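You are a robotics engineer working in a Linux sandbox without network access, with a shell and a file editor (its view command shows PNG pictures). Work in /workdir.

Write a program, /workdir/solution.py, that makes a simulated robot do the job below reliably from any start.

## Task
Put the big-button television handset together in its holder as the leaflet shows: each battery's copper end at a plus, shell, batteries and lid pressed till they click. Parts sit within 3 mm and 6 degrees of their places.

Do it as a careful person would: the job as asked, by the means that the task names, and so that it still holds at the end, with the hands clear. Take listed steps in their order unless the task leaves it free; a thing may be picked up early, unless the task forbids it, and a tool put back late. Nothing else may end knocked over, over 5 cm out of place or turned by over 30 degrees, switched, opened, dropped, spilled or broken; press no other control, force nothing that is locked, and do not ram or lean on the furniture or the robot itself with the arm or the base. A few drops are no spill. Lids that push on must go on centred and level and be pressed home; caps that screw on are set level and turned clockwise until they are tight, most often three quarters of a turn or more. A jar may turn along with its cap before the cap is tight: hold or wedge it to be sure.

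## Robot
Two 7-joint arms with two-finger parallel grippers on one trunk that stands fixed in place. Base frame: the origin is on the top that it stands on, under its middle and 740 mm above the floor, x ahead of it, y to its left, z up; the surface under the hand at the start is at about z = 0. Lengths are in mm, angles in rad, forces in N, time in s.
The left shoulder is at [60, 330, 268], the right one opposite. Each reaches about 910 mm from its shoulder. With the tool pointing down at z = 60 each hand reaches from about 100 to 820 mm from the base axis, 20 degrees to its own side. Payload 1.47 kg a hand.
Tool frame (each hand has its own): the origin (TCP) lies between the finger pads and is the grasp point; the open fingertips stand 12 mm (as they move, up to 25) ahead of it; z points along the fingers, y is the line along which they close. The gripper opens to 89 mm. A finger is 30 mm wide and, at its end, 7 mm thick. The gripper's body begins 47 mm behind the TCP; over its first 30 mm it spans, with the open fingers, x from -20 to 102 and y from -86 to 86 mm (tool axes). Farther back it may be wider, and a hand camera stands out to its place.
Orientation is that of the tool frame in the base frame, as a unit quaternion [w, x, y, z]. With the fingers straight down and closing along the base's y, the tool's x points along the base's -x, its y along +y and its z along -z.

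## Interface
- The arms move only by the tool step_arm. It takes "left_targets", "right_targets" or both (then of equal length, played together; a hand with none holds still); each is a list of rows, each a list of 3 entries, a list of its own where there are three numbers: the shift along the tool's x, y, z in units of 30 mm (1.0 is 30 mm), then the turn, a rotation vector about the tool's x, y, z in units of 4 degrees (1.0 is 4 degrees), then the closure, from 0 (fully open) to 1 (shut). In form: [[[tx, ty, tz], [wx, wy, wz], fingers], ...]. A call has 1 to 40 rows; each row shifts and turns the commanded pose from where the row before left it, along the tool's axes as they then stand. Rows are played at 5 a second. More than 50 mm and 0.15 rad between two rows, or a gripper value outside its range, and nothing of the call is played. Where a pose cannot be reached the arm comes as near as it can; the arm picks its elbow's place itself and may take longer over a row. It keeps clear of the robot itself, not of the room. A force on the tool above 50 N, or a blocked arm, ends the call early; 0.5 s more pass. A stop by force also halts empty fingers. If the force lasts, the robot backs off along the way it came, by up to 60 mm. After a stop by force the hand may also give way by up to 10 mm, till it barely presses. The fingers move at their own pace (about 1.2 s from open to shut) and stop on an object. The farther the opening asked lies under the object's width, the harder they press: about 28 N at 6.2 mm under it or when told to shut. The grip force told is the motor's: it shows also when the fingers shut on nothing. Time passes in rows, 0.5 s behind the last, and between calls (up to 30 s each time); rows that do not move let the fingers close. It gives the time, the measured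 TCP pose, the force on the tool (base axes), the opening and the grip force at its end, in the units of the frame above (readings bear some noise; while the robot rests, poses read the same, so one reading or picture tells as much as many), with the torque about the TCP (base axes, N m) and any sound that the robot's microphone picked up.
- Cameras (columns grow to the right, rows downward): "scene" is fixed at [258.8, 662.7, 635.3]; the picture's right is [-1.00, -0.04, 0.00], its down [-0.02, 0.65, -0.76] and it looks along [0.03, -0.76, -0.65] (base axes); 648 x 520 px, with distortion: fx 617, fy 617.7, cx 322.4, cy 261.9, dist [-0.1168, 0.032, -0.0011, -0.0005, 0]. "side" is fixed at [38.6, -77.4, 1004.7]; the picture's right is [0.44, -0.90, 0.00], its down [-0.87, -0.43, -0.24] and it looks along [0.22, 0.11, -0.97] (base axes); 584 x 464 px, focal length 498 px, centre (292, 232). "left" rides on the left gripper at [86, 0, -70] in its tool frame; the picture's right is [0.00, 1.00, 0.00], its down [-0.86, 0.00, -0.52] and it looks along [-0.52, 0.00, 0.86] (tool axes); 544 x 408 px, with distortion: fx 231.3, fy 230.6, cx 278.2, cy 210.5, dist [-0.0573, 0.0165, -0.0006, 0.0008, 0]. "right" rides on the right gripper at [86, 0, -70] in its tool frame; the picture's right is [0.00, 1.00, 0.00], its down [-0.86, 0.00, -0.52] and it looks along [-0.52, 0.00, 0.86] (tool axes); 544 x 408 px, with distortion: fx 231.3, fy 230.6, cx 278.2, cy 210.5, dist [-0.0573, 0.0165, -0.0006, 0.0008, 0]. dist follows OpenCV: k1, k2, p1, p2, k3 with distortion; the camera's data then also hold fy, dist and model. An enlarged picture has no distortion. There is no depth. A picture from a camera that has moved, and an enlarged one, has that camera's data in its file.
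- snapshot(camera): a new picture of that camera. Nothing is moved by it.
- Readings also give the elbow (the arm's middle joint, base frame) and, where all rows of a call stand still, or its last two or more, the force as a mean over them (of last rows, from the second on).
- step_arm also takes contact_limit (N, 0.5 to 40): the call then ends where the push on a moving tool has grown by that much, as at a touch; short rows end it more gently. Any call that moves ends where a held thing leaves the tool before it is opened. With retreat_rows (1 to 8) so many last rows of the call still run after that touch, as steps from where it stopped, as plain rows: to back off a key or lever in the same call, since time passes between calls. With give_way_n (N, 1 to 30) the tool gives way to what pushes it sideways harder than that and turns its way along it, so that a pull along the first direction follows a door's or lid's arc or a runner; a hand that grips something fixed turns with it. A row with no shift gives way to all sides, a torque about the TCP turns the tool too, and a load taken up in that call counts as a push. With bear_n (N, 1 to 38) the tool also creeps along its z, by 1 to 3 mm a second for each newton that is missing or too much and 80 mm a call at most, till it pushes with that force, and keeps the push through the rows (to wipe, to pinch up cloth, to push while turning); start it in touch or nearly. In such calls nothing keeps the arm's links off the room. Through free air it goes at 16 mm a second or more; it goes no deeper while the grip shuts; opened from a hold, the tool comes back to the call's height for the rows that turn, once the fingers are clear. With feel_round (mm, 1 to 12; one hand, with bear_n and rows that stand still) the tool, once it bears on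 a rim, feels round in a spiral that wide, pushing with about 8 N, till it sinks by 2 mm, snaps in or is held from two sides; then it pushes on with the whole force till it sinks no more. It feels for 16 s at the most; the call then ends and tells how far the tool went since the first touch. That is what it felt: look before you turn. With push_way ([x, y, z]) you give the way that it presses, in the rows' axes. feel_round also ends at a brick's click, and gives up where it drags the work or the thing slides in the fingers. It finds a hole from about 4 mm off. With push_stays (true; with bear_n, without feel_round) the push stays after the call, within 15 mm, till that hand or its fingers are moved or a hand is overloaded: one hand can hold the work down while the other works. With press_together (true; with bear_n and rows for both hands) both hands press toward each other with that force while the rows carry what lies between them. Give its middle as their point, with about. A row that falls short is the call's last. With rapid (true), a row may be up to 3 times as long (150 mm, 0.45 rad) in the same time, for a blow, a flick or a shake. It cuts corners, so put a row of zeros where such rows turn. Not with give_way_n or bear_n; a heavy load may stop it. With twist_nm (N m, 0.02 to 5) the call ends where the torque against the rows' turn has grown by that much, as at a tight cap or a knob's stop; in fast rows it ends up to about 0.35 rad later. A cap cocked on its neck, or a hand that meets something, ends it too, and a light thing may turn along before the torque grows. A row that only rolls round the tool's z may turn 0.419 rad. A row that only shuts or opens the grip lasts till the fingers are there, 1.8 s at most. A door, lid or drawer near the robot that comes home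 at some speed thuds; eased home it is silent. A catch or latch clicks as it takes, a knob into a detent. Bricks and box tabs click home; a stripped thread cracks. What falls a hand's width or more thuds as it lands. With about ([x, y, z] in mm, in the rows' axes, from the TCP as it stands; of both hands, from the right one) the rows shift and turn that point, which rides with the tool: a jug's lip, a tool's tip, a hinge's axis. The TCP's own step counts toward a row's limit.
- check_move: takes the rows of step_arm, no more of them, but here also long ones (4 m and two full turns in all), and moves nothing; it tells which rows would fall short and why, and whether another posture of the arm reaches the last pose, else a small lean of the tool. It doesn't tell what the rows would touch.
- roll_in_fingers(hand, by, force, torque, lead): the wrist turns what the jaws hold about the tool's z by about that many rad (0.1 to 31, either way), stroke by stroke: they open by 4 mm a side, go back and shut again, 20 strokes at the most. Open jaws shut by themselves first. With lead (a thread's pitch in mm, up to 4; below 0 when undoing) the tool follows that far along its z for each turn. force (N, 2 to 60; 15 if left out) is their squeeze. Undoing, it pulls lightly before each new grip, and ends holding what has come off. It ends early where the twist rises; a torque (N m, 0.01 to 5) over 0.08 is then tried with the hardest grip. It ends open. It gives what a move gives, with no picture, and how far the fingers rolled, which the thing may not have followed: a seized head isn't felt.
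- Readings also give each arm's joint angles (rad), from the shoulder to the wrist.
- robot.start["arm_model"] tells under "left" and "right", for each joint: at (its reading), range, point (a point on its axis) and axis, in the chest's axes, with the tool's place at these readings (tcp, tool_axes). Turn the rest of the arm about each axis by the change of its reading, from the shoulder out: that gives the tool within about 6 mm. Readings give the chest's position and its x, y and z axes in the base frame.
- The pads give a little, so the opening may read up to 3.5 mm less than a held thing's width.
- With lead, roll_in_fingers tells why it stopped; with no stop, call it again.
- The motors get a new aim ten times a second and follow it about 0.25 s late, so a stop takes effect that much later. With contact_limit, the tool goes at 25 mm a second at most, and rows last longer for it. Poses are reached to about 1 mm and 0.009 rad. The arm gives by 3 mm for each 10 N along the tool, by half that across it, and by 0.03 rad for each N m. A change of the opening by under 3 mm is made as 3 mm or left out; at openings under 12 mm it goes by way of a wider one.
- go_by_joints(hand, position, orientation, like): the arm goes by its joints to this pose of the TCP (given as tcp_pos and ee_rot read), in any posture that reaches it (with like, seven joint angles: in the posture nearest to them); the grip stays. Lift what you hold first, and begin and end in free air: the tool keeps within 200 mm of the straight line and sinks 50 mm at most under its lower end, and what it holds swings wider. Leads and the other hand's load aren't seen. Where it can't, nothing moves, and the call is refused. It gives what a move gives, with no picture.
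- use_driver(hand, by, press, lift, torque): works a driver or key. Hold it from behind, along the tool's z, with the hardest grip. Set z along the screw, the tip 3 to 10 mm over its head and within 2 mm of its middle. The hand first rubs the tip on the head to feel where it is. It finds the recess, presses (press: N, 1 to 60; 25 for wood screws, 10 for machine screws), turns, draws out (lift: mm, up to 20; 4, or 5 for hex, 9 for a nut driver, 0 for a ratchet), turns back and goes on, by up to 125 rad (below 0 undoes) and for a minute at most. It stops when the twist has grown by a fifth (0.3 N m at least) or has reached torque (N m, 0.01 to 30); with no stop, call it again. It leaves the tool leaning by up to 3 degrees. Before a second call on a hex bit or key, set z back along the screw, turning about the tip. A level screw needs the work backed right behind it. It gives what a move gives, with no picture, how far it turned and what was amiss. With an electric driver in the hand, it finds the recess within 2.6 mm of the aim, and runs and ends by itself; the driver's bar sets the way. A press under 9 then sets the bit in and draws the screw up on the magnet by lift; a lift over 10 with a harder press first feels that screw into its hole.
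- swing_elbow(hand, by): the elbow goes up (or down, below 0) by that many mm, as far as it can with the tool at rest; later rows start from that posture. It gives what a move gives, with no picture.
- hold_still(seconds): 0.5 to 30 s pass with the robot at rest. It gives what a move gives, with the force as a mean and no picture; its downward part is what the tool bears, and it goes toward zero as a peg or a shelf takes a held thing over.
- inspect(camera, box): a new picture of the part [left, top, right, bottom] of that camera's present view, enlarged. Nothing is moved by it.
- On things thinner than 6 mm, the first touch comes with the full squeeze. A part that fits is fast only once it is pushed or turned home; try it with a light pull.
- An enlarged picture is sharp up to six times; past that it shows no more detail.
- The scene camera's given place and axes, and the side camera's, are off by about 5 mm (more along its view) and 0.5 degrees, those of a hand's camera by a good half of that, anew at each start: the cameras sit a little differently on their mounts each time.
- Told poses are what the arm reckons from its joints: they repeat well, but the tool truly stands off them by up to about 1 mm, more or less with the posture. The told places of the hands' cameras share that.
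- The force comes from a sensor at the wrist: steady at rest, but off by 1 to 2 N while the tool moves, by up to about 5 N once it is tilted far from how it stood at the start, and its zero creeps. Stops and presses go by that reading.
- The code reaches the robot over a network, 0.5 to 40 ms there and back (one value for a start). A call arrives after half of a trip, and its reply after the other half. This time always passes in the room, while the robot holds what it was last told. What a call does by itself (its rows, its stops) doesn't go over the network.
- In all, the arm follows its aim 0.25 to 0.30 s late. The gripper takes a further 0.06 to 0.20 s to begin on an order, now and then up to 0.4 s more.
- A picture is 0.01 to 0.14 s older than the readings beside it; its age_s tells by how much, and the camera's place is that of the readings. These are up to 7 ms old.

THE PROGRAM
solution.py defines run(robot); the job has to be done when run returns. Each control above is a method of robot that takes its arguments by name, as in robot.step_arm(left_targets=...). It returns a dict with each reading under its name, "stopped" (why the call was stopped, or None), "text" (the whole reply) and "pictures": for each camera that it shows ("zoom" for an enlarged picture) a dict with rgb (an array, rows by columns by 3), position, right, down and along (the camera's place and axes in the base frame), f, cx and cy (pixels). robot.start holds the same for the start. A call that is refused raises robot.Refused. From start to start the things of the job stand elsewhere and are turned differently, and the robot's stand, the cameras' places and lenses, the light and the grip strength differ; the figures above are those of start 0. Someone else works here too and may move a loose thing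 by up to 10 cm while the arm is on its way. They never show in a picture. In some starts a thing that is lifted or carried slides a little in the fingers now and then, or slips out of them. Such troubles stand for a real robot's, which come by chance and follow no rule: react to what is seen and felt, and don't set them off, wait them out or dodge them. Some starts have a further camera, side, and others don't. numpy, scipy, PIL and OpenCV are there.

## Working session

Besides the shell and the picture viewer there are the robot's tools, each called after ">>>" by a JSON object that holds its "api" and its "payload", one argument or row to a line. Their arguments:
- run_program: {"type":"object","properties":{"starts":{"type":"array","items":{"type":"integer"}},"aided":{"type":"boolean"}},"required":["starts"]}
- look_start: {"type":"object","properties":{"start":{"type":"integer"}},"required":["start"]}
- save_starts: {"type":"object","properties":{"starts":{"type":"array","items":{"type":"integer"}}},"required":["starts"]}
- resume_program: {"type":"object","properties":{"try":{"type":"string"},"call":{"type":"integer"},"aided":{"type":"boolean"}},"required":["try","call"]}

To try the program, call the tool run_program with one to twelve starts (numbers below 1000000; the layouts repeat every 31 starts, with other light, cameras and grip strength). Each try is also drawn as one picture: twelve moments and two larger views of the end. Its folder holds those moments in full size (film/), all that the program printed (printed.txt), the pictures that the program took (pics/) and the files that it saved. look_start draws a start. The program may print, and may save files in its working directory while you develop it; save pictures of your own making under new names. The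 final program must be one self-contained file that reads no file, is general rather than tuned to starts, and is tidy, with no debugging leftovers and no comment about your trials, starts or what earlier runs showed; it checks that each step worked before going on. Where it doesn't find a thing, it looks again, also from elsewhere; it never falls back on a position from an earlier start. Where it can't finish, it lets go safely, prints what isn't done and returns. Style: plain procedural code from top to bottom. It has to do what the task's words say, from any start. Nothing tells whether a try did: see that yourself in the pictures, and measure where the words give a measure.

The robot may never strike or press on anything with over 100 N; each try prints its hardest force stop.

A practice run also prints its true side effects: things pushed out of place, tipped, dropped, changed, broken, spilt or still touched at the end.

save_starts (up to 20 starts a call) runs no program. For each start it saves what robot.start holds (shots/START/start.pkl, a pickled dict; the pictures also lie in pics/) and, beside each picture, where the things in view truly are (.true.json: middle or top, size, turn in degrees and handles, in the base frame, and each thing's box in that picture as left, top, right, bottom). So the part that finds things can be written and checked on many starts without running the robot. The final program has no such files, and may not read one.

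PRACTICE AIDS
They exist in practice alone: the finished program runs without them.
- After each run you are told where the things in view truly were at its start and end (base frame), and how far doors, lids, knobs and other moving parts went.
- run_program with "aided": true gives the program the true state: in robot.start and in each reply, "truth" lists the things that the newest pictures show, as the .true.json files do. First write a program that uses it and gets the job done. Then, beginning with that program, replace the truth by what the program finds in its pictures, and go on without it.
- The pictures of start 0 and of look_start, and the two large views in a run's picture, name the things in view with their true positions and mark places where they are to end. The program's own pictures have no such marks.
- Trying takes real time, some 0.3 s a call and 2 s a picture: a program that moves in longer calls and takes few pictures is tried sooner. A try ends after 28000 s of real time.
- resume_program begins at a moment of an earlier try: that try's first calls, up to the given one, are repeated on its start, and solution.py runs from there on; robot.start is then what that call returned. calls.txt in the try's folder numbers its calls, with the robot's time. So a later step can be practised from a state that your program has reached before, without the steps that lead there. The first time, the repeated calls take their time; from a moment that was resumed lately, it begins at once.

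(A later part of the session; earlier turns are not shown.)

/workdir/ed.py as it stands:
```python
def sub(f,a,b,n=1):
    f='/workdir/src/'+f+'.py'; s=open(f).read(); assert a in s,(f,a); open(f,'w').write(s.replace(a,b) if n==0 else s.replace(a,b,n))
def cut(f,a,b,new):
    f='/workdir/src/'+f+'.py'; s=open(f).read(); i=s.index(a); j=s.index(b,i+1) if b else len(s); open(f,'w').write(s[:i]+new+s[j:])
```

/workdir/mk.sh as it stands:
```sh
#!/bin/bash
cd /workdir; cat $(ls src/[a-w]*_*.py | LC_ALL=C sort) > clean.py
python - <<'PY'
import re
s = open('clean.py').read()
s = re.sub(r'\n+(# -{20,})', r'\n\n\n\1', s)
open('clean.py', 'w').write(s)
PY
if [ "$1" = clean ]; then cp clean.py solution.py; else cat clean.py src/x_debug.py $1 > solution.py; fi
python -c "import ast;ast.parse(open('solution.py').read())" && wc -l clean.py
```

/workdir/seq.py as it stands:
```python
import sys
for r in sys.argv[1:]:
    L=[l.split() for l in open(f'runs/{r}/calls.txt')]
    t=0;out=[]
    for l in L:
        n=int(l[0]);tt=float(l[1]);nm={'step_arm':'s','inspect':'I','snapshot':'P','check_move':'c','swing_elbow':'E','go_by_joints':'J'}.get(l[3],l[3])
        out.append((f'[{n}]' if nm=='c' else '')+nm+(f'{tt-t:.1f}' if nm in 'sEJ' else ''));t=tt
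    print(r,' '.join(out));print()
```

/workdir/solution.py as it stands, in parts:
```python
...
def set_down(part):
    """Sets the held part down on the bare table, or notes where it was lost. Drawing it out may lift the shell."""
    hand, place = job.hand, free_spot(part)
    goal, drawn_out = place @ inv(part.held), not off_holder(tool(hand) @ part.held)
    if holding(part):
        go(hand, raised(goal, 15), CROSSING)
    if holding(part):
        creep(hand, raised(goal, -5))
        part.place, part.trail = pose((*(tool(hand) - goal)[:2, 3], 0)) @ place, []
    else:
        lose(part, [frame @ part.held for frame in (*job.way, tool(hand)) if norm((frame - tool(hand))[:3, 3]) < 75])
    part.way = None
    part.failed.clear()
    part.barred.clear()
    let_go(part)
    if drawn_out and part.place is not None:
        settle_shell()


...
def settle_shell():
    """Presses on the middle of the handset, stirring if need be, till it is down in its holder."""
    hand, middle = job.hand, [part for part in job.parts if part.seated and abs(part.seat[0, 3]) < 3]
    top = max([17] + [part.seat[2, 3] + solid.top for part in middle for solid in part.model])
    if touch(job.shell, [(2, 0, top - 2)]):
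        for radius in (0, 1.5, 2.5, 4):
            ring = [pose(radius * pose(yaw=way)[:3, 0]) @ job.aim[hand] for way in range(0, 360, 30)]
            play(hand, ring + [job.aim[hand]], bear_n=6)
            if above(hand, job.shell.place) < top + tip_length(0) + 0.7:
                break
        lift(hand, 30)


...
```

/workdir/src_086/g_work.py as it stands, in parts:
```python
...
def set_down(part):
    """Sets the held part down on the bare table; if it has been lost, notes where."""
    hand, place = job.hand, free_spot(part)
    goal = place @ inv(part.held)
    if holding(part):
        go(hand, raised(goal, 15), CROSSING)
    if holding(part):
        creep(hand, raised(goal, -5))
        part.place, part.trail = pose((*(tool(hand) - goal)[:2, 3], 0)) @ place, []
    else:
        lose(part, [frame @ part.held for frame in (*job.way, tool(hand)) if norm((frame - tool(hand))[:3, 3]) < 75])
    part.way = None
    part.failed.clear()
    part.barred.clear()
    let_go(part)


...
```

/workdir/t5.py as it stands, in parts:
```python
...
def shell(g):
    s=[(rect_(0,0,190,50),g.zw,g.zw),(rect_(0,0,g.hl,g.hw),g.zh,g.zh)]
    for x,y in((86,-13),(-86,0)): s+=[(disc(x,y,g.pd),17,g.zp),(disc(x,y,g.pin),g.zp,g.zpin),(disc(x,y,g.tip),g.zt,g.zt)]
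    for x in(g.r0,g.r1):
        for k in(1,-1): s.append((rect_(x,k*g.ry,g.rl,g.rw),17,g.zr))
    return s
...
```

```bash
cd /workdir; python - <<'EOF'
from ed import *
sub('g_work','''"""Sets the held part down on the bare table, or notes where it was lost. Drawing it out may lift the shell."""''','''"""Sets the held part down on the bare table; if it has been lost, notes where."""''')
sub('g_work','''"""Presses on the middle of the handset, stirring if need be, till it is down in its holder."""''','''"""Presses and stirs the handset down into its holder, since a part that is drawn out of it may lift it."""''')
EOF
./mk.sh clean; awk 'length>120' solution.py; grep -n "#" solution.py | grep -v "# -----"; python -m pyflakes solution.py 2>/dev/null; sed -n '/^def set_down/,/^def turn_over/p;/^def settle_shell/,/^def drag/p' solution.py; cp -r src src_095; cp solution.py final_095.py
```

```text
1356 clean.py
157:        cramped *= 3  # the elbow of a folded arm swings out, and this shoulder stands near the wall
280:# A model is a list of convex prisms. A prism's tint is the change of colour on crossing its edge inwards.
919:# A way of taking a part is the hand, its turn against the part and its slant: how far it leans, is set off along the
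920:# fingers' width and is turned off the square. A part that is taken at a slant is set down and taken anew.
1149:        # Only its square stem shows how a round button is turned.
1169:    # A button that catches is tried at spots close by, since feeling round would shake those that are already in.
1182:        # The fingers need to be over the shell's rim to open, and a first lift may only take the push off.
1187:    # A long part that has slid down in the fingers is in all the same, and would take the shell along if drawn out.
def set_down(part):
    """Sets the held part down on the bare table; if it has been lost, notes where."""
    hand, place = job.hand, free_spot(part)
    goal, drawn_out = place @ inv(part.held), not off_holder(tool(hand) @ part.held)
    if holding(part):
        go(hand, raised(goal, 15), CROSSING)
    if holding(part):
        creep(hand, raised(goal, -5))
        part.place, part.trail = pose((*(tool(hand) - goal)[:2, 3], 0)) @ place, []
    else:
        lose(part, [frame @ part.held for frame in (*job.way, tool(hand)) if norm((frame - tool(hand))[:3, 3]) < 75])
    part.way = None
    part.failed.clear()
    part.barred.clear()
    let_go(part)
    if drawn_out and part.place is not None:
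        settle_shell()


def turn_over(part):
def settle_shell():
    """Presses and stirs the handset down into its holder, since a part that is drawn out of it may lift it."""
    hand, middle = job.hand, [part for part in job.parts if part.seated and abs(part.seat[0, 3]) < 3]
    top = max([17] + [part.seat[2, 3] + solid.top for part in middle for solid in part.model])
    if touch(job.shell, [(2, 0, top - 2)]):
        for radius in (0, 1.5, 2.5, 4):
            ring = [pose(radius * pose(yaw=way)[:3, 0]) @ job.aim[hand] for way in range(0, 360, 30)]
            play(hand, ring + [job.aim[hand]], bear_n=6)
            if above(hand, job.shell.place) < top + tip_length(0) + 0.7:
                break
        lift(hand, 30)


def drag(part):
```

>>> {"api": "run_program", "payload": {
  "starts": [219,220,221,222,223,224,225,226,227,228,229,230]
}}

```text
start 219: the program ran to its end; ended at 435 s after 322 calls; force stops 0; side effects: none; picture: runs/095_start219/film.png
truly, at the start (base frame, mm): round button middle [454.0, 145.0, 8.0], turned 14.0 degrees; rocker button middle [191.0, 158.0, 8.0], turned -78.0 degrees; rocker button middle [410.0, 200.0, 8.0], turned -99.0 degrees; big round button middle [249.0, 50.0, 8.0], turned -96.0 degrees; square button middle [333.0, 224.0, 8.0], turned 122.0 degrees; square button middle [171.0, 61.0, 8.0], turned -119.0 degrees; square button middle [320.0, 161.0, 8.0], turned 109.0 degrees; square button middle [487.0, 105.0, 8.0], turned -105.0 degrees; circuit board middle [474.0, -20.0, 17.0], turned -86.0 degrees; handset back shell middle [183.0, -101.0, 10.0], turned 105.0 degrees; copper-ended battery middle [337.0, -322.0, 5.0], turned -55.0 degrees; copper-ended battery middle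 [363.0, -216.0, 13.0], turned -100.0 degrees; battery lid middle [427.0, -228.0, 18.0], turned -100.0 degrees; battery rest middle [378.0, -219.0, 9.0], turned -100.0 degrees; router middle [574.0, -338.0, 80.0], turned -90.0 degrees; video plug middle [408.0, -353.0, 6.0], turned -90.0 degrees
truly, at the end (base frame, mm): round button middle [366.0, -112.0, 19.0], turned 0.0 degrees; rocker button middle [368.0, -79.0, 19.0], turned -90.0 degrees; rocker button middle [343.0, -80.0, 19.0], turned -90.0 degrees; big round button middle [355.0, -42.0, 19.0], turned -88.0 degrees; square button middle [368.0, -9.0, 19.0], turned 90.0 degrees; square button middle [343.0, -9.0, 19.0], turned -180.0 degrees; square button middle [368.0, 19.0, 19.0], turned 91.0 degrees; square button middle [343.0, 19.0, 19.0], turned -90.0 degrees; circuit board middle [355.0, -40.0, 32.0], turned -90.0 degrees; handset back shell middle [355.0, -39.0, 33.0], turned -90.0 degrees; copper-ended battery middle [362.0, 10.0, 37.0], turned 90.0 degrees; copper-ended battery middle [348.0, 10.0, 37.0], turned -90.0 degrees; battery lid middle [355.0, 10.0, 44.0], turned -90.0 degrees; network plug middle [410.0, -523.0, 7.0], turned -90.0 degrees; video lead middle [294.0, -405.0, 3.0]
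The handset is put together.

start 220: the program ran to its end; ended at 381 s after 302 calls; force stops 0; side effects: none; picture: runs/095_start220/film.png
truly, at the start (base frame, mm): round button middle [453.0, 143.0, 8.0], turned -138.0 degrees; rocker button middle [200.0, 164.0, 8.0], turned 74.0 degrees; rocker button middle [272.0, 175.0, 8.0], turned -100.0 degrees; big round button middle [316.0, 148.0, 8.0], turned -75.0 degrees; square button middle [443.0, 186.0, 8.0], turned -13.0 degrees; square button middle [221.0, 81.0, 8.0], turned 86.0 degrees; square button middle [375.0, 238.0, 8.0], turned -139.0 degrees; square button middle [273.0, 118.0, 8.0], turned -111.0 degrees; circuit board middle [469.0, -42.0, 17.0], turned -89.0 degrees; handset back shell middle [152.0, -64.0, 10.0], turned -110.0 degrees; copper-ended battery middle [281.0, -273.0, 12.0], turned 105.0 degrees; copper-ended battery middle [376.0, -307.0, 5.0], turned 151.0 degrees; battery lid middle [390.0, -206.0, 18.0], turned -78.0 degrees; handset leaflet middle [618.0, 5.0, 133.0], turned -93.0 degrees; handset front shell middle [355.0, -40.0, 24.0], turned -90.0 degrees; battery rest middle [341.0, -216.0, 9.0], turned -78.0 degrees
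truly, at the end (base frame, mm): round button middle [366.0, -112.0, 19.0], turned -177.0 degrees; rocker button middle [342.0, -79.0, 19.0], turned 90.0 degrees; rocker button middle [367.0, -79.0, 19.0], turned -89.0 degrees; big round button middle [355.0, -41.0, 19.0], turned -89.0 degrees; square button middle [367.0, -9.0, 19.0], turned 0.0 degrees; square button middle [342.0, -9.0, 19.0], turned 90.0 degrees; square button middle [368.0, 19.0, 19.0], turned -180.0 degrees; square button middle [342.0, 19.0, 19.0], turned -89.0 degrees; circuit board middle [355.0, -40.0, 32.0], turned -90.0 degrees; handset back shell middle [355.0, -39.0, 33.0], turned -90.0 degrees; copper-ended battery middle [348.0, 10.0, 37.0], turned -90.0 degrees; copper-ended battery middle [362.0, 10.0, 37.0], turned 89.0 degrees; battery lid middle [355.0, 10.0, 44.0], turned -90.0 degrees; network plug middle [410.0, -523.0, 7.0], turned -90.0 degrees; video lead middle [293.0, -405.0, 3.0]
The handset is put together.

start 221: the program ran to its end; ended at 406 s after 296 calls; force stops 0; side effects: none; picture: runs/095_start221/film.png
truly, at the start (base frame, mm): round button middle [493.0, 177.0, 8.0], turned 77.0 degrees; rocker button middle [109.0, 140.0, 8.0], turned 158.0 degrees; rocker button middle [421.0, 149.0, 8.0], turned 25.0 degrees; big round button middle [324.0, 117.0, 8.0], turned -79.0 degrees; square button middle [462.0, 251.0, 8.0], turned -61.0 degrees; square button middle [274.0, 179.0, 8.0], turned -23.0 degrees; square button middle [234.0, 176.0, 8.0], turned -28.0 degrees; square button middle [389.0, 88.0, 8.0], turned 91.0 degrees; circuit board middle [461.0, -25.0, 17.0], turned -84.0 degrees; handset back shell middle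 [205.0, 10.0, 10.0], turned -132.0 degrees; copper-ended battery middle [332.0, -276.0, 11.0], turned -94.0 degrees; copper-ended battery middle [440.0, -292.0, 5.0], turned 174.0 degrees; battery lid middle [464.0, -227.0, 18.0], turned -89.0 degrees; handset leaflet middle [628.0, -3.0, 133.0], turned -89.0 degrees; handset front shell middle [355.0, -40.0, 24.0], turned -90.0 degrees; battery rest middle [414.0, -228.0, 9.0], turned -89.0 degrees
truly, at the end (base frame, mm): round button middle [367.0, -112.0, 19.0], turned 89.0 degrees; rocker button middle [368.0, -79.0, 19.0], turned 90.0 degrees; rocker button middle [343.0, -79.0, 19.0], turned 91.0 degrees; big round button middle [356.0, -41.0, 19.0], turned -90.0 degrees; square button middle [368.0, -9.0, 19.0], turned -90.0 degrees; square button middle [343.0, -10.0, 19.0], turned 0.0 degrees; square button middle [368.0, 19.0, 19.0], turned 0.0 degrees; square button middle [343.0, 19.0, 19.0], turned 89.0 degrees; circuit board middle [356.0, -39.0, 32.0], turned -90.0 degrees; handset back shell middle [356.0, -39.0, 33.0], turned -90.0 degrees; copper-ended battery middle [348.0, 10.0, 37.0], turned -89.0 degrees; copper-ended battery middle [362.0, 10.0, 37.0], turned 90.0 degrees; battery lid middle [355.0, 10.0, 43.0], turned -89.0 degrees; network plug middle [410.0, -523.0, 7.0], turned -90.0 degrees; video lead middle [294.0, -405.0, 3.0]
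The handset is put together.

start 222: the program ran to its end; ended at 518 s after 345 calls; force stops 0; side effects: none; picture: runs/095_start222/film.png
truly, at the start (base frame, mm): round button middle [469.0, 128.0, 8.0], turned 22.0 degrees; rocker button middle [301.0, 256.0, 8.0], turned -100.0 degrees; rocker button middle [412.0, 170.0, 8.0], turned -113.0 degrees; big round button middle [326.0, 131.0, 8.0], turned -78.0 degrees; square button middle [526.0, 174.0, 8.0], turned 92.0 degrees; square button middle [281.0, 123.0, 8.0], turned 178.0 degrees; square button middle [368.0, 245.0, 8.0], turned 16.0 degrees; square button middle [402.0, 120.0, 8.0], turned 109.0 degrees; circuit board middle [458.0, -19.0, 17.0], turned -91.0 degrees; handset back shell middle [158.0, 20.0, 10.0], turned 82.0 degrees; copper-ended battery middle [230.0, -254.0, 13.0], turned -88.0 degrees; copper-ended battery middle [297.0, -264.0, 13.0], turned -82.0 degrees; battery lid middle [361.0, -256.0, 18.0], turned -82.0 degrees; handset leaflet middle [609.0, -66.0, 133.0], turned -88.0 degrees; handset front shell middle [355.0, -40.0, 24.0], turned -90.0 degrees; router middle [574.0, -338.0, 80.0], turned -90.0 degrees
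truly, at the end (base frame, mm): round button middle [367.0, -114.0, 19.0], turned -1.0 degrees; rocker button middle [368.0, -81.0, 19.0], turned -90.0 degrees; rocker button middle [343.0, -80.0, 19.0], turned -90.0 degrees; big round button middle [355.0, -43.0, 19.0], turned -93.0 degrees; square button middle [368.0, -10.0, 19.0], turned 0.0 degrees; square button middle [343.0, -10.0, 19.0], turned -180.0 degrees; square button middle [368.0, 18.0, 19.0], turned 0.0 degrees; square button middle [343.0, 18.0, 19.0], turned 91.0 degrees; circuit board middle [355.0, -40.0, 32.0], turned -90.0 degrees; handset back shell middle [355.0, -41.0, 33.0], turned -90.0 degrees; copper-ended battery middle [348.0, 8.0, 37.0], turned -89.0 degrees; copper-ended battery middle [363.0, 8.0, 37.0], turned 90.0 degrees; battery lid middle [356.0, 8.0, 43.0], turned -90.0 degrees; network plug middle [410.0, -523.0, 7.0], turned -90.0 degrees; video lead middle [293.0, -405.0, 3.0]
The handset is put together.

start 223: the program ran to its end; ended at 467 s after 344 calls; force stops 0; side effects: none; picture: runs/095_start223/film.png
truly, at the start (base frame, mm): round button middle [471.0, 88.0, 8.0], turned -99.0 degrees; rocker button middle [324.0, 180.0, 8.0], turned 43.0 degrees; rocker button middle [401.0, 234.0, 8.0], turned 13.0 degrees; big round button middle [336.0, 124.0, 8.0], turned 126.0 degrees; square button middle [472.0, 178.0, 8.0], turned 139.0 degrees; square button middle [211.0, 110.0, 8.0], turned -126.0 degrees; square button middle [303.0, 269.0, 8.0], turned -101.0 degrees; square button middle [413.0, 175.0, 8.0], turned -33.0 degrees; circuit board middle [471.0, -52.0, 17.0], turned -91.0 degrees; handset back shell middle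 [205.0, -33.0, 10.0], turned 73.0 degrees; copper-ended battery middle [243.0, -230.0, 5.0], turned 18.0 degrees; copper-ended battery middle [310.0, -265.0, 13.0], turned -73.0 degrees; battery lid middle [371.0, -246.0, 18.0], turned -73.0 degrees; handset front shell middle [355.0, -40.0, 24.0], turned -90.0 degrees; handset leaflet middle [620.0, -45.0, 133.0], turned -92.0 degrees; ribbed rest middle [471.0, -52.0, 6.0], turned -91.0 degrees
truly, at the end (base frame, mm): round button middle [366.0, -112.0, 19.0], turned -90.0 degrees; rocker button middle [368.0, -79.0, 19.0], turned 90.0 degrees; rocker button middle [343.0, -80.0, 19.0], turned -90.0 degrees; big round button middle [355.0, -41.0, 19.0], turned 90.0 degrees; square button middle [367.0, -10.0, 19.0], turned 90.0 degrees; square button middle [343.0, -10.0, 19.0], turned 180.0 degrees; square button middle [368.0, 19.0, 19.0], turned -90.0 degrees; square button middle [343.0, 19.0, 19.0], turned 0.0 degrees; circuit board middle [355.0, -39.0, 32.0], turned -90.0 degrees; handset back shell middle [355.0, -39.0, 33.0], turned -90.0 degrees; copper-ended battery middle [348.0, 10.0, 37.0], turned -90.0 degrees; copper-ended battery middle [362.0, 10.0, 37.0], turned 90.0 degrees; battery lid middle [355.0, 10.0, 43.0], turned -90.0 degrees; network plug middle [410.0, -523.0, 7.0], turned -90.0 degrees; video lead middle [293.0, -405.0, 3.0]
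The handset is put together.

start 224: the program ran to its end; ended at 489 s after 382 calls; force stops 0; side effects: none; picture: runs/095_start224/film.png
truly, at the start (base frame, mm): round button middle [397.0, 164.0, 8.0], turned 164.0 degrees; rocker button middle [241.0, 182.0, 8.0], turned -87.0 degrees; rocker button middle [465.0, 161.0, 8.0], turned -121.0 degrees; big round button middle [301.0, 102.0, 8.0], turned -75.0 degrees; square button middle [346.0, 282.0, 8.0], turned 91.0 degrees; square button middle [286.0, 185.0, 8.0], turned -68.0 degrees; square button middle [230.0, 98.0, 8.0], turned -93.0 degrees; square button middle [277.0, 20.0, 8.0], turned -106.0 degrees; circuit board middle [438.0, -3.0, 17.0], turned -91.0 degrees; handset back shell middle [150.0, -63.0, 10.0], turned -62.0 degrees; copper-ended battery middle [273.0, -112.0, 5.0], turned 12.0 degrees; copper-ended battery middle [296.0, -315.0, 10.0], turned 81.0 degrees; battery lid middle [359.0, -279.0, 18.0], turned -103.0 degrees; handset leaflet middle [609.0, -64.0, 133.0], turned -89.0 degrees; handset front shell middle [355.0, -40.0, 24.0], turned -90.0 degrees; router middle [574.0, -338.0, 80.0], turned -90.0 degrees
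truly, at the end (base frame, mm): round button middle [367.0, -112.0, 19.0], turned -179.0 degrees; rocker button middle [369.0, -79.0, 19.0], turned -90.0 degrees; rocker button middle [343.0, -79.0, 19.0], turned -90.0 degrees; big round button middle [356.0, -41.0, 19.0], turned -89.0 degrees; square button middle [368.0, -9.0, 19.0], turned 91.0 degrees; square button middle [343.0, -9.0, 19.0], turned -89.0 degrees; square button middle [368.0, 19.0, 19.0], turned -89.0 degrees; square button middle [343.0, 19.0, 19.0], turned -92.0 degrees; circuit board middle [356.0, -39.0, 32.0], turned -90.0 degrees; handset back shell middle [356.0, -39.0, 33.0], turned -90.0 degrees; copper-ended battery middle [348.0, 10.0, 37.0], turned -90.0 degrees; copper-ended battery middle [363.0, 10.0, 37.0], turned 90.0 degrees; battery lid middle [356.0, 10.0, 43.0], turned -90.0 degrees; network plug middle [410.0, -523.0, 7.0], turned -90.0 degrees; video lead middle [294.0, -405.0, 3.0]
The handset is put together.

start 225: the program ran to its end; ended at 452 s after 326 calls; force stops 0; side effects: none; picture: runs/095_start225/film.png
truly, at the start (base frame, mm): round button middle [477.0, 231.0, 8.0], turned -91.0 degrees; rocker button middle [221.0, 202.0, 8.0], turned -123.0 degrees; rocker button middle [265.0, 279.0, 8.0], turned -64.0 degrees; big round button middle [242.0, 142.0, 8.0], turned -58.0 degrees; square button middle [426.0, 262.0, 8.0], turned -82.0 degrees; square button middle [283.0, 66.0, 8.0], turned -39.0 degrees; square button middle [397.0, 219.0, 8.0], turned -52.0 degrees; square button middle [318.0, 229.0, 8.0], turned 37.0 degrees; circuit board middle [445.0, 47.0, 17.0], turned -91.0 degrees; handset back shell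 middle [139.0, 91.0, 10.0], turned -93.0 degrees; copper-ended battery middle [257.0, -49.0, 5.0], turned 151.0 degrees; copper-ended battery middle [364.0, -165.0, 13.0], turned -83.0 degrees; battery lid middle [428.0, -157.0, 18.0], turned -83.0 degrees; handset leaflet middle [607.0, 95.0, 133.0], turned -91.0 degrees; handset front shell middle [355.0, 60.0, 24.0], turned -90.0 degrees; router middle [574.0, -238.0, 80.0], turned -90.0 degrees
truly, at the end (base frame, mm): round button middle [367.0, -13.0, 19.0], turned -90.0 degrees; rocker button middle [343.0, 20.0, 19.0], turned -90.0 degrees; rocker button middle [368.0, 20.0, 19.0], turned -90.0 degrees; big round button middle [356.0, 58.0, 19.0], turned -90.0 degrees; square button middle [368.0, 90.0, 19.0], turned -92.0 degrees; square button middle [343.0, 90.0, 19.0], turned 0.0 degrees; square button middle [368.0, 118.0, 19.0], turned -90.0 degrees; square button middle [343.0, 118.0, 19.0], turned 1.0 degrees; circuit board middle [356.0, 60.0, 32.0], turned -90.0 degrees; handset back shell middle [356.0, 60.0, 33.0], turned -90.0 degrees; copper-ended battery middle [348.0, 109.0, 37.0], turned -90.0 degrees; copper-ended battery middle [363.0, 109.0, 37.0], turned 90.0 degrees; battery lid middle [356.0, 109.0, 43.0], turned -90.0 degrees
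The handset is put together.

start 226: the program ran to its end; ended at 889 s after 569 calls; force stops 0; side effects: none; picture: runs/095_start226/film.png
truly, at the start (base frame, mm): round button middle [406.0, 141.0, 8.0], turned -125.0 degrees; rocker button middle [227.0, 164.0, 8.0], turned 42.0 degrees; rocker button middle [277.0, 129.0, 8.0], turned -32.0 degrees; big round button middle [452.0, 65.0, 8.0], turned -114.0 degrees; square button middle [440.0, 210.0, 8.0], turned 95.0 degrees; square button middle [252.0, 74.0, 8.0], turned -79.0 degrees; square button middle [385.0, 101.0, 8.0], turned -82.0 degrees; square button middle [344.0, 114.0, 8.0], turned 160.0 degrees; circuit board middle [449.0, -94.0, 17.0], turned -84.0 degrees; handset back shell middle [176.0, -35.0, 10.0], turned -24.0 degrees; copper-ended battery middle [168.0, -246.0, 5.0], turned -105.0 degrees; copper-ended battery middle [294.0, -228.0, 13.0], turned -90.0 degrees; battery lid middle [360.0, -216.0, 18.0], turned -97.0 degrees; handset leaflet middle [616.0, -65.0, 133.0], turned -89.0 degrees; router middle [574.0, -338.0, 80.0], turned -90.0 degrees; handset front shell middle [355.0, -40.0, 24.0], turned -90.0 degrees
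truly, at the end (base frame, mm): round button middle [366.0, -113.0, 19.0], turned 169.0 degrees; rocker button middle [343.0, -79.0, 19.0], turned 90.0 degrees; rocker button middle [368.0, -79.0, 19.0], turned -90.0 degrees; big round button middle [355.0, -41.0, 19.0], turned -94.0 degrees; square button middle [368.0, -9.0, 19.0], turned 90.0 degrees; square button middle [343.0, -9.0, 19.0], turned -90.0 degrees; square button middle [368.0, 19.0, 19.0], turned -90.0 degrees; square button middle [343.0, 19.0, 19.0], turned -179.0 degrees; circuit board middle [355.0, -39.0, 32.0], turned -90.0 degrees; handset back shell middle [356.0, -39.0, 33.0], turned -90.0 degrees; copper-ended battery middle [363.0, 10.0, 37.0], turned 90.0 degrees; copper-ended battery middle [349.0, 10.0, 37.0], turned -90.0 degrees; battery lid middle [356.0, 10.0, 43.0], turned -90.0 degrees; network plug middle [410.0, -523.0, 7.0], turned -90.0 degrees; video lead middle [294.0, -405.0, 3.0]
The handset is put together.

start 227: the program ran to its end; ended at 532 s after 412 calls; force stops 0; side effects: none; picture: runs/095_start227/film.png
truly, at the start (base frame, mm): round button middle [347.0, 118.0, 8.0], turned -114.0 degrees; rocker button middle [223.0, 160.0, 8.0], turned -161.0 degrees; rocker button middle [434.0, 253.0, 8.0], turned 134.0 degrees; big round button middle [288.0, 128.0, 8.0], turned -87.0 degrees; square button middle [443.0, 201.0, 8.0], turned 90.0 degrees; square button middle [287.0, 86.0, 8.0], turned 41.0 degrees; square button middle [343.0, 260.0, 8.0], turned -17.0 degrees; square button middle [370.0, 162.0, 8.0], turned 175.0 degrees; circuit board middle [449.0, -57.0, 17.0], turned -95.0 degrees; handset back shell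 middle [216.0, -51.0, 10.0], turned -63.0 degrees; copper-ended battery middle [263.0, -238.0, 13.0], turned -96.0 degrees; copper-ended battery middle [312.0, -180.0, 5.0], turned -166.0 degrees; battery lid middle [372.0, -249.0, 18.0], turned -96.0 degrees; handset front shell middle [355.0, -40.0, 24.0], turned -90.0 degrees; ribbed rest middle [449.0, -57.0, 6.0], turned -95.0 degrees; handset leaflet middle [609.0, -56.0, 133.0], turned -90.0 degrees
truly, at the end (base frame, mm): round button middle [367.0, -113.0, 19.0], turned -92.0 degrees; rocker button middle [368.0, -80.0, 19.0], turned -90.0 degrees; rocker button middle [343.0, -80.0, 19.0], turned 90.0 degrees; big round button middle [356.0, -42.0, 19.0], turned -88.0 degrees; square button middle [368.0, -11.0, 19.0], turned 90.0 degrees; square button middle [343.0, -10.0, 19.0], turned 0.0 degrees; square button middle [368.0, 17.0, 19.0], turned -90.0 degrees; square button middle [343.0, 17.0, 19.0], turned -180.0 degrees; circuit board middle [356.0, -40.0, 32.0], turned -90.0 degrees; handset back shell middle [356.0, -41.0, 33.0], turned -90.0 degrees; copper-ended battery middle [362.0, 8.0, 37.0], turned 90.0 degrees; copper-ended battery middle [348.0, 8.0, 37.0], turned -91.0 degrees; battery lid middle [355.0, 8.0, 43.0], turned -90.0 degrees; network plug middle [410.0, -523.0, 7.0], turned -90.0 degrees; video lead middle [293.0, -405.0, 3.0]
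The handset is put together.

start 228: the program ran to its end; ended at 463 s after 344 calls; force stops 0; side effects: none; picture: runs/095_start228/film.png
truly, at the start (base frame, mm): round button middle [368.0, 218.0, 8.0], turned 91.0 degrees; rocker button middle [240.0, 249.0, 8.0], turned 108.0 degrees; rocker button middle [434.0, 286.0, 8.0], turned 23.0 degrees; big round button middle [267.0, 187.0, 8.0], turned -65.0 degrees; square button middle [439.0, 219.0, 8.0], turned 68.0 degrees; square button middle [333.0, 205.0, 8.0], turned -25.0 degrees; square button middle [207.0, 178.0, 8.0], turned 85.0 degrees; square button middle [351.0, 146.0, 8.0], turned 57.0 degrees; circuit board middle [409.0, 38.0, 17.0], turned -95.0 degrees; handset back shell middle [160.0, 40.0, 10.0], turned -68.0 degrees; copper-ended battery middle [174.0, -127.0, 5.0], turned 167.0 degrees; copper-ended battery middle [290.0, -175.0, 13.0], turned -90.0 degrees; battery lid middle [355.0, -175.0, 18.0], turned -90.0 degrees; handset leaflet middle [572.0, -4.0, 133.0], turned -90.0 degrees; handset front shell middle [305.0, 10.0, 24.0], turned -90.0 degrees; battery rest middle [305.0, -175.0, 9.0], turned -90.0 degrees
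truly, at the end (base frame, mm): round button middle [317.0, -64.0, 19.0], turned 92.0 degrees; rocker button middle [318.0, -31.0, 19.0], turned 90.0 degrees; rocker button middle [293.0, -31.0, 19.0], turned 90.0 degrees; big round button middle [305.0, 7.0, 19.0], turned -90.0 degrees; square button middle [318.0, 39.0, 19.0], turned 90.0 degrees; square button middle [293.0, 39.0, 19.0], turned -90.0 degrees; square button middle [318.0, 67.0, 19.0], turned 90.0 degrees; square button middle [293.0, 67.0, 19.0], turned 0.0 degrees; circuit board middle [306.0, 9.0, 32.0], turned -90.0 degrees; handset back shell middle [306.0, 9.0, 33.0], turned -90.0 degrees; copper-ended battery middle [313.0, 58.0, 37.0], turned 90.0 degrees; copper-ended battery middle [299.0, 58.0, 37.0], turned -90.0 degrees; battery lid middle [306.0, 58.0, 44.0], turned -90.0 degrees; network plug middle [360.0, -473.0, 7.0], turned -90.0 degrees
The handset is put together.

start 229: the program ran to its end; ended at 451 s after 325 calls; force stops 0; side effects: none; picture: runs/095_start229/film.png
truly, at the start (base frame, mm): round button middle [300.0, 325.0, 8.0], turned 81.0 degrees; rocker button middle [412.0, 204.0, 8.0], turned -167.0 degrees; rocker button middle [195.0, 433.0, 8.0], turned -100.0 degrees; big round button middle [384.0, 302.0, 8.0], turned 17.0 degrees; square button middle [211.0, 367.0, 8.0], turned -85.0 degrees; square button middle [501.0, 387.0, 8.0], turned -108.0 degrees; square button middle [258.0, 269.0, 8.0], turned -164.0 degrees; square button middle [420.0, 359.0, 8.0], turned 19.0 degrees; circuit board middle [315.0, 540.0, 17.0], turned 48.0 degrees; handset back shell middle [619.0, 450.0, 10.0], turned -177.0 degrees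; copper-ended battery middle [624.0, 673.0, 5.0], turned -165.0 degrees; copper-ended battery middle [513.0, 657.0, 13.0], turned 63.0 degrees; battery lid middle [456.0, 687.0, 18.0], turned 63.0 degrees; handset leaflet middle [210.0, 670.0, 133.0], turned 45.0 degrees; ribbed rest middle [315.0, 540.0, 6.0], turned 48.0 degrees; handset front shell middle [414.0, 492.0, 24.0], turned 45.0 degrees
truly, at the end (base frame, mm): round button middle [458.0, 551.0, 19.0], turned 135.0 degrees; rocker button middle [434.0, 528.0, 19.0], turned -135.0 degrees; rocker button middle [452.0, 510.0, 19.0], turned -135.0 degrees; big round button middle [415.0, 493.0, 19.0], turned 45.0 degrees; square button middle [384.0, 479.0, 19.0], turned -45.0 degrees; square button middle [402.0, 461.0, 19.0], turned -135.0 degrees; square button middle [364.0, 460.0, 19.0], turned -135.0 degrees; square button middle [382.0, 442.0, 19.0], turned 46.0 degrees; circuit board middle [414.0, 491.0, 32.0], turned 45.0 degrees; handset back shell middle [414.0, 491.0, 33.0], turned 45.0 degrees; copper-ended battery middle [385.0, 452.0, 37.0], turned 45.0 degrees; copper-ended battery middle [375.0, 462.0, 37.0], turned -135.0 degrees; battery lid middle [380.0, 457.0, 43.0], turned 45.0 degrees
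The handset is put together.

start 230: the program ran to its end; ended at 462 s after 353 calls; force stops 0; side effects: none; picture: runs/095_start230/film.png
truly, at the start (base frame, mm): round button middle [358.0, -30.0, 8.0], turned 176.0 degrees; rocker button middle [240.0, 79.0, 8.0], turned 117.0 degrees; rocker button middle [385.0, 157.0, 8.0], turned -17.0 degrees; big round button middle [187.0, 9.0, 8.0], turned 60.0 degrees; square button middle [390.0, 80.0, 8.0], turned -127.0 degrees; square button middle [186.0, 91.0, 8.0], turned -156.0 degrees; square button middle [382.0, 43.0, 8.0], turned -69.0 degrees; square button middle [280.0, 102.0, 8.0], turned -113.0 degrees; circuit board middle [410.0, -90.0, 17.0], turned -90.0 degrees; handset back shell middle [97.0, -148.0, 10.0], turned -27.0 degrees; copper-ended battery middle [247.0, -346.0, 13.0], turned -14.0 degrees; copper-ended battery middle [235.0, -228.0, 5.0], turned 39.0 degrees; battery lid middle [352.0, -297.0, 18.0], turned -82.0 degrees; handset leaflet middle [552.0, -42.0, 133.0], turned -89.0 degrees; router middle [524.0, -388.0, 80.0], turned -90.0 degrees; disc player middle [524.0, -512.0, 43.0], turned -90.0 degrees
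truly, at the end (base frame, mm): round button middle [317.0, -163.0, 19.0], turned -180.0 degrees; rocker button middle [318.0, -130.0, 19.0], turned 90.0 degrees; rocker button middle [293.0, -129.0, 19.0], turned -90.0 degrees; big round button middle [306.0, -92.0, 19.0], turned 0.0 degrees; square button middle [318.0, -60.0, 19.0], turned -90.0 degrees; square button middle [293.0, -59.0, 19.0], turned -180.0 degrees; square button middle [318.0, -31.0, 19.0], turned -90.0 degrees; square button middle [293.0, -31.0, 19.0], turned -90.0 degrees; circuit board middle [306.0, -89.0, 32.0], turned -90.0 degrees; handset back shell middle [306.0, -90.0, 33.0], turned -90.0 degrees; copper-ended battery middle [313.0, -41.0, 37.0], turned 90.0 degrees; copper-ended battery middle [299.0, -41.0, 37.0], turned -90.0 degrees; battery lid middle [306.0, -41.0, 43.0], turned -90.0 degrees; network plug middle [360.0, -573.0, 7.0], turned -90.0 degrees; video lead middle [244.0, -455.0, 3.0]; video plug middle [358.0, -507.0, 6.0], turned -90.0 degrees
The handset is put together.
```

```bash
cd /workdir; python seq.py 095_start226; cat runs/095_start226/printed.txt
```

```text
095_start226 I E1.2 s3.7 s2.2 P I I I s2.9 I I s4.1 I I s2.7 I I s3.8 E2.1 s3.8 I I E1.5 s2.5 I I E1.3 s3.8 I I E1.4 s2.4 I I [35]c E1.2 s3.2 P I I I I I I I I I I I [50]c s1.5 P I I I E1.5 [57]c E0.8 s3.2 I s3.5 s1.4 E1.1 s2.8 I I s1.7 s1.2 s1.3 s1.0 I [72]c s2.6 I s3.5 s1.3 E1.2 s3.4 I I s1.8 s1.6 s1.0 s1.4 s1.6 s0.9 s1.0 s1.2 s1.4 s1.6 I [92]c s2.2 I s3.3 s1.4 s3.8 I I s1.7 s1.6 s0.9 s1.0 s1.2 s1.4 s1.0 I [108]c s2.4 I s3.3 s1.4 s3.6 I I s1.7 s1.6 s1.0 s1.4 s1.6 s1.0 s1.2 s1.3 s1.0 I [126]c s2.3 I s3.4 s1.4 s3.4 I I s1.6 s1.6 s1.0 s1.5 s1.6 s1.0 s1.6 s1.6 s0.9 s1.6 s1.6 s0.9 s1.6 s1.6 s1.0 s1.4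 s1.6 s0.9 s1.7 s1.6 s0.9 s1.0 s1.2 s1.4 s1.0 I [160]c s1.6 I s3.5 s1.4 s2.6 I I s1.7 s1.0 s1.4 s1.0 I [173]c s1.5 I s3.2 s1.4 s2.2 I I s1.7 s1.0 s1.4 s1.0 I [186]c s1.6 I s3.5 s1.4 s2.2 I I s1.7 s1.6 s1.0 s1.6 s1.6 s0.9 s1.2 s1.4 s1.0 I [204]c s3.8 I I I I I I I I [214]c s3.5 I I s1.9 I I s3.6 s1.4 s2.4 I I s2.2 s0.9 s1.4 s1.0 I I [232]c s5.4 I I s3.0 I I s3.3 s1.9 s3.4 I I s1.4 s3.3 s0.7 s2.5 s1.6 s1.4 s1.8 s4.0 s3.6 s3.2 s1.4 [255]c s5.4 I I s3.1 I I s3.5 s1.9 s3.4 I I s2.8 s1.2 s1.3 s1.0 I I s2.1 s5.3 s3.4 s2.2 s2.2 s2.1 s1.4 [280]c s3.8 P I [284]c s1.2 I s6.1 s3.6 s3.5 s2.1 s2.2 s2.2 s1.4 [294]c s3.8 P I [298]c s1.2 I [301]c s3.6 s4.4 s1.9 s1.3 s2.6 s0.8 s2.4 s1.2 s1.4 s1.8 s2.0 s3.6 s3.1 s1.4 [316]c s1.0 I I s1.9 I I s3.2 s1.9 s2.6 I I s2.6 s1.6 s8.4 s1.4 s1.3 s1.0 I I s2.1 s1.2 s3.3 s2.2 s2.2 s1.4 [342]c s3.8 I I [346]c s3.6 I s2.2 I [351]c s3.4 I s2.3 I s3.5 s1.4 [358]c s1.5 P I [362]c s1.6 I [365]c s3.4 s3.8 s1.3 [369]c s3.8 P I [373]c s1.6 I [376]c s6.0 s3.8 s1.4 [380]c s1.6 P I [384]c E0.9 s1.4 I s8.2 E0.9 s1.3 s3.2 s3.9 s1.4 [394]c s1.8 P I [398]c E0.8 s1.4 I E5.8 [403]c E0.8 s3.6 s4.1 s1.3 [408]c s3.6 P I [412]c s1.6 I [415]c s3.8 s3.9 s1.4 [419]c E1.1 s3.8 P I [424]c s1.6 I [427]c s3.4 s3.8 s1.4 [431]c E0.9 s3.6 P I [436]c s1.6 I s8.5 s1.1 s3.0 s4.0 s1.4 [444]c s1.6 P I [448]c s1.5 I [451]c s1.4 s3.6 s1.4 [455]c s1.6 P I [459]c s1.6 I [462]c s1.6 s3.9 s1.4 [466]c s2.0 P I [470]c s1.6 I [473]c s3.4 s3.9 s1.4 s1.5 s2.8 s0.7 s2.7 s1.2 s1.4 [483]c s1.8 I s1.7 I s3.4 s1.4 s2.8 I s1.5 s1.2 s1.4 s1.0 I s1.6 s1.0 s3.6 s2.2 s1.4 [502]c s1.1 I s6.9 I s5.2 s1.4 s1.2 s1.4 [511]c E1.4 s8.7 s3.5 P I [517]c E1.6 s3.5 I [521]c s7.5 s4.4 s1.4 s1.4 s3.0 s0.8 s2.7 s1.2 s1.4 [531]c s5.8 I s5.3 I s3.6 s1.6 s5.8 I s1.5 s1.2 s1.3 s1.0 I s1.5 s5.4 s3.6 s2.2 s1.3 [550]c s1.0 I s2.1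 I s3.2 s2.0 s3.4 I s2.1 s1.2 s1.4 s1.0 I s1.8 s1.0 s3.5 s2.1 s1.4 s8.4

The handset is put together.
```

View /workdir/runs/095_start226/film.png

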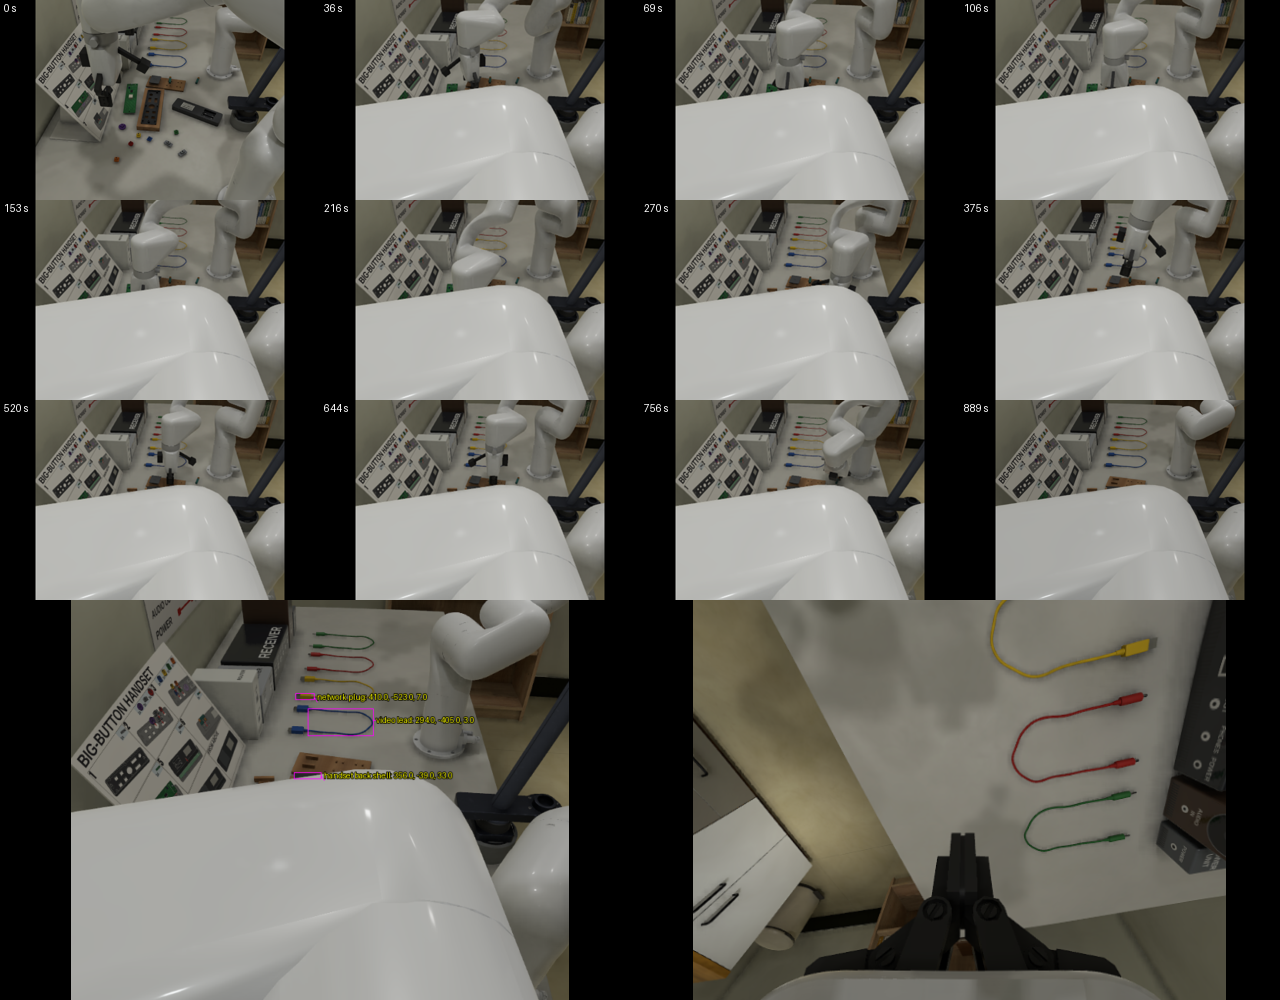

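```bash
cd /workdir; cat > pv.py <<'EOF'
import sys,glob,cv2,numpy as np
run=f'runs/{sys.argv[1]}'
calls=[l.split() for l in open(f'{run}/calls.txt')]
ins=[int(c[0]) for c in calls if c[3]=='inspect']; zs=sorted(glob.glob(f'{run}/pics/*_zoom.png'))
ims=[]
for n in map(int,sys.argv[2:]):
    n=min(ins,key=lambda k:abs(k-n))
    im=cv2.imread(zs[ins.index(n)]); im=(np.clip(im/255*1.2,0,1)**0.75*255).astype(np.uint8); im=cv2.resize(im,(408,306)); cv2.putText(im,str(n),(5,20),0,0.7,(0,255,255),2); ims.append(im)
while len(ims)%4: ims.append(ims[0]*0)
cv2.imwrite('v/x.jpg',np.vstack([np.hstack(ims[i:i+4]) for i in range(0,len(ims),4)]))
EOF
python pv.py 095_start226 243 244 265 266 270 271 283 286 297 300 328 334 353 355 361 364 372 375 387 401 414 439 461 472
```

```text
(no output)
```

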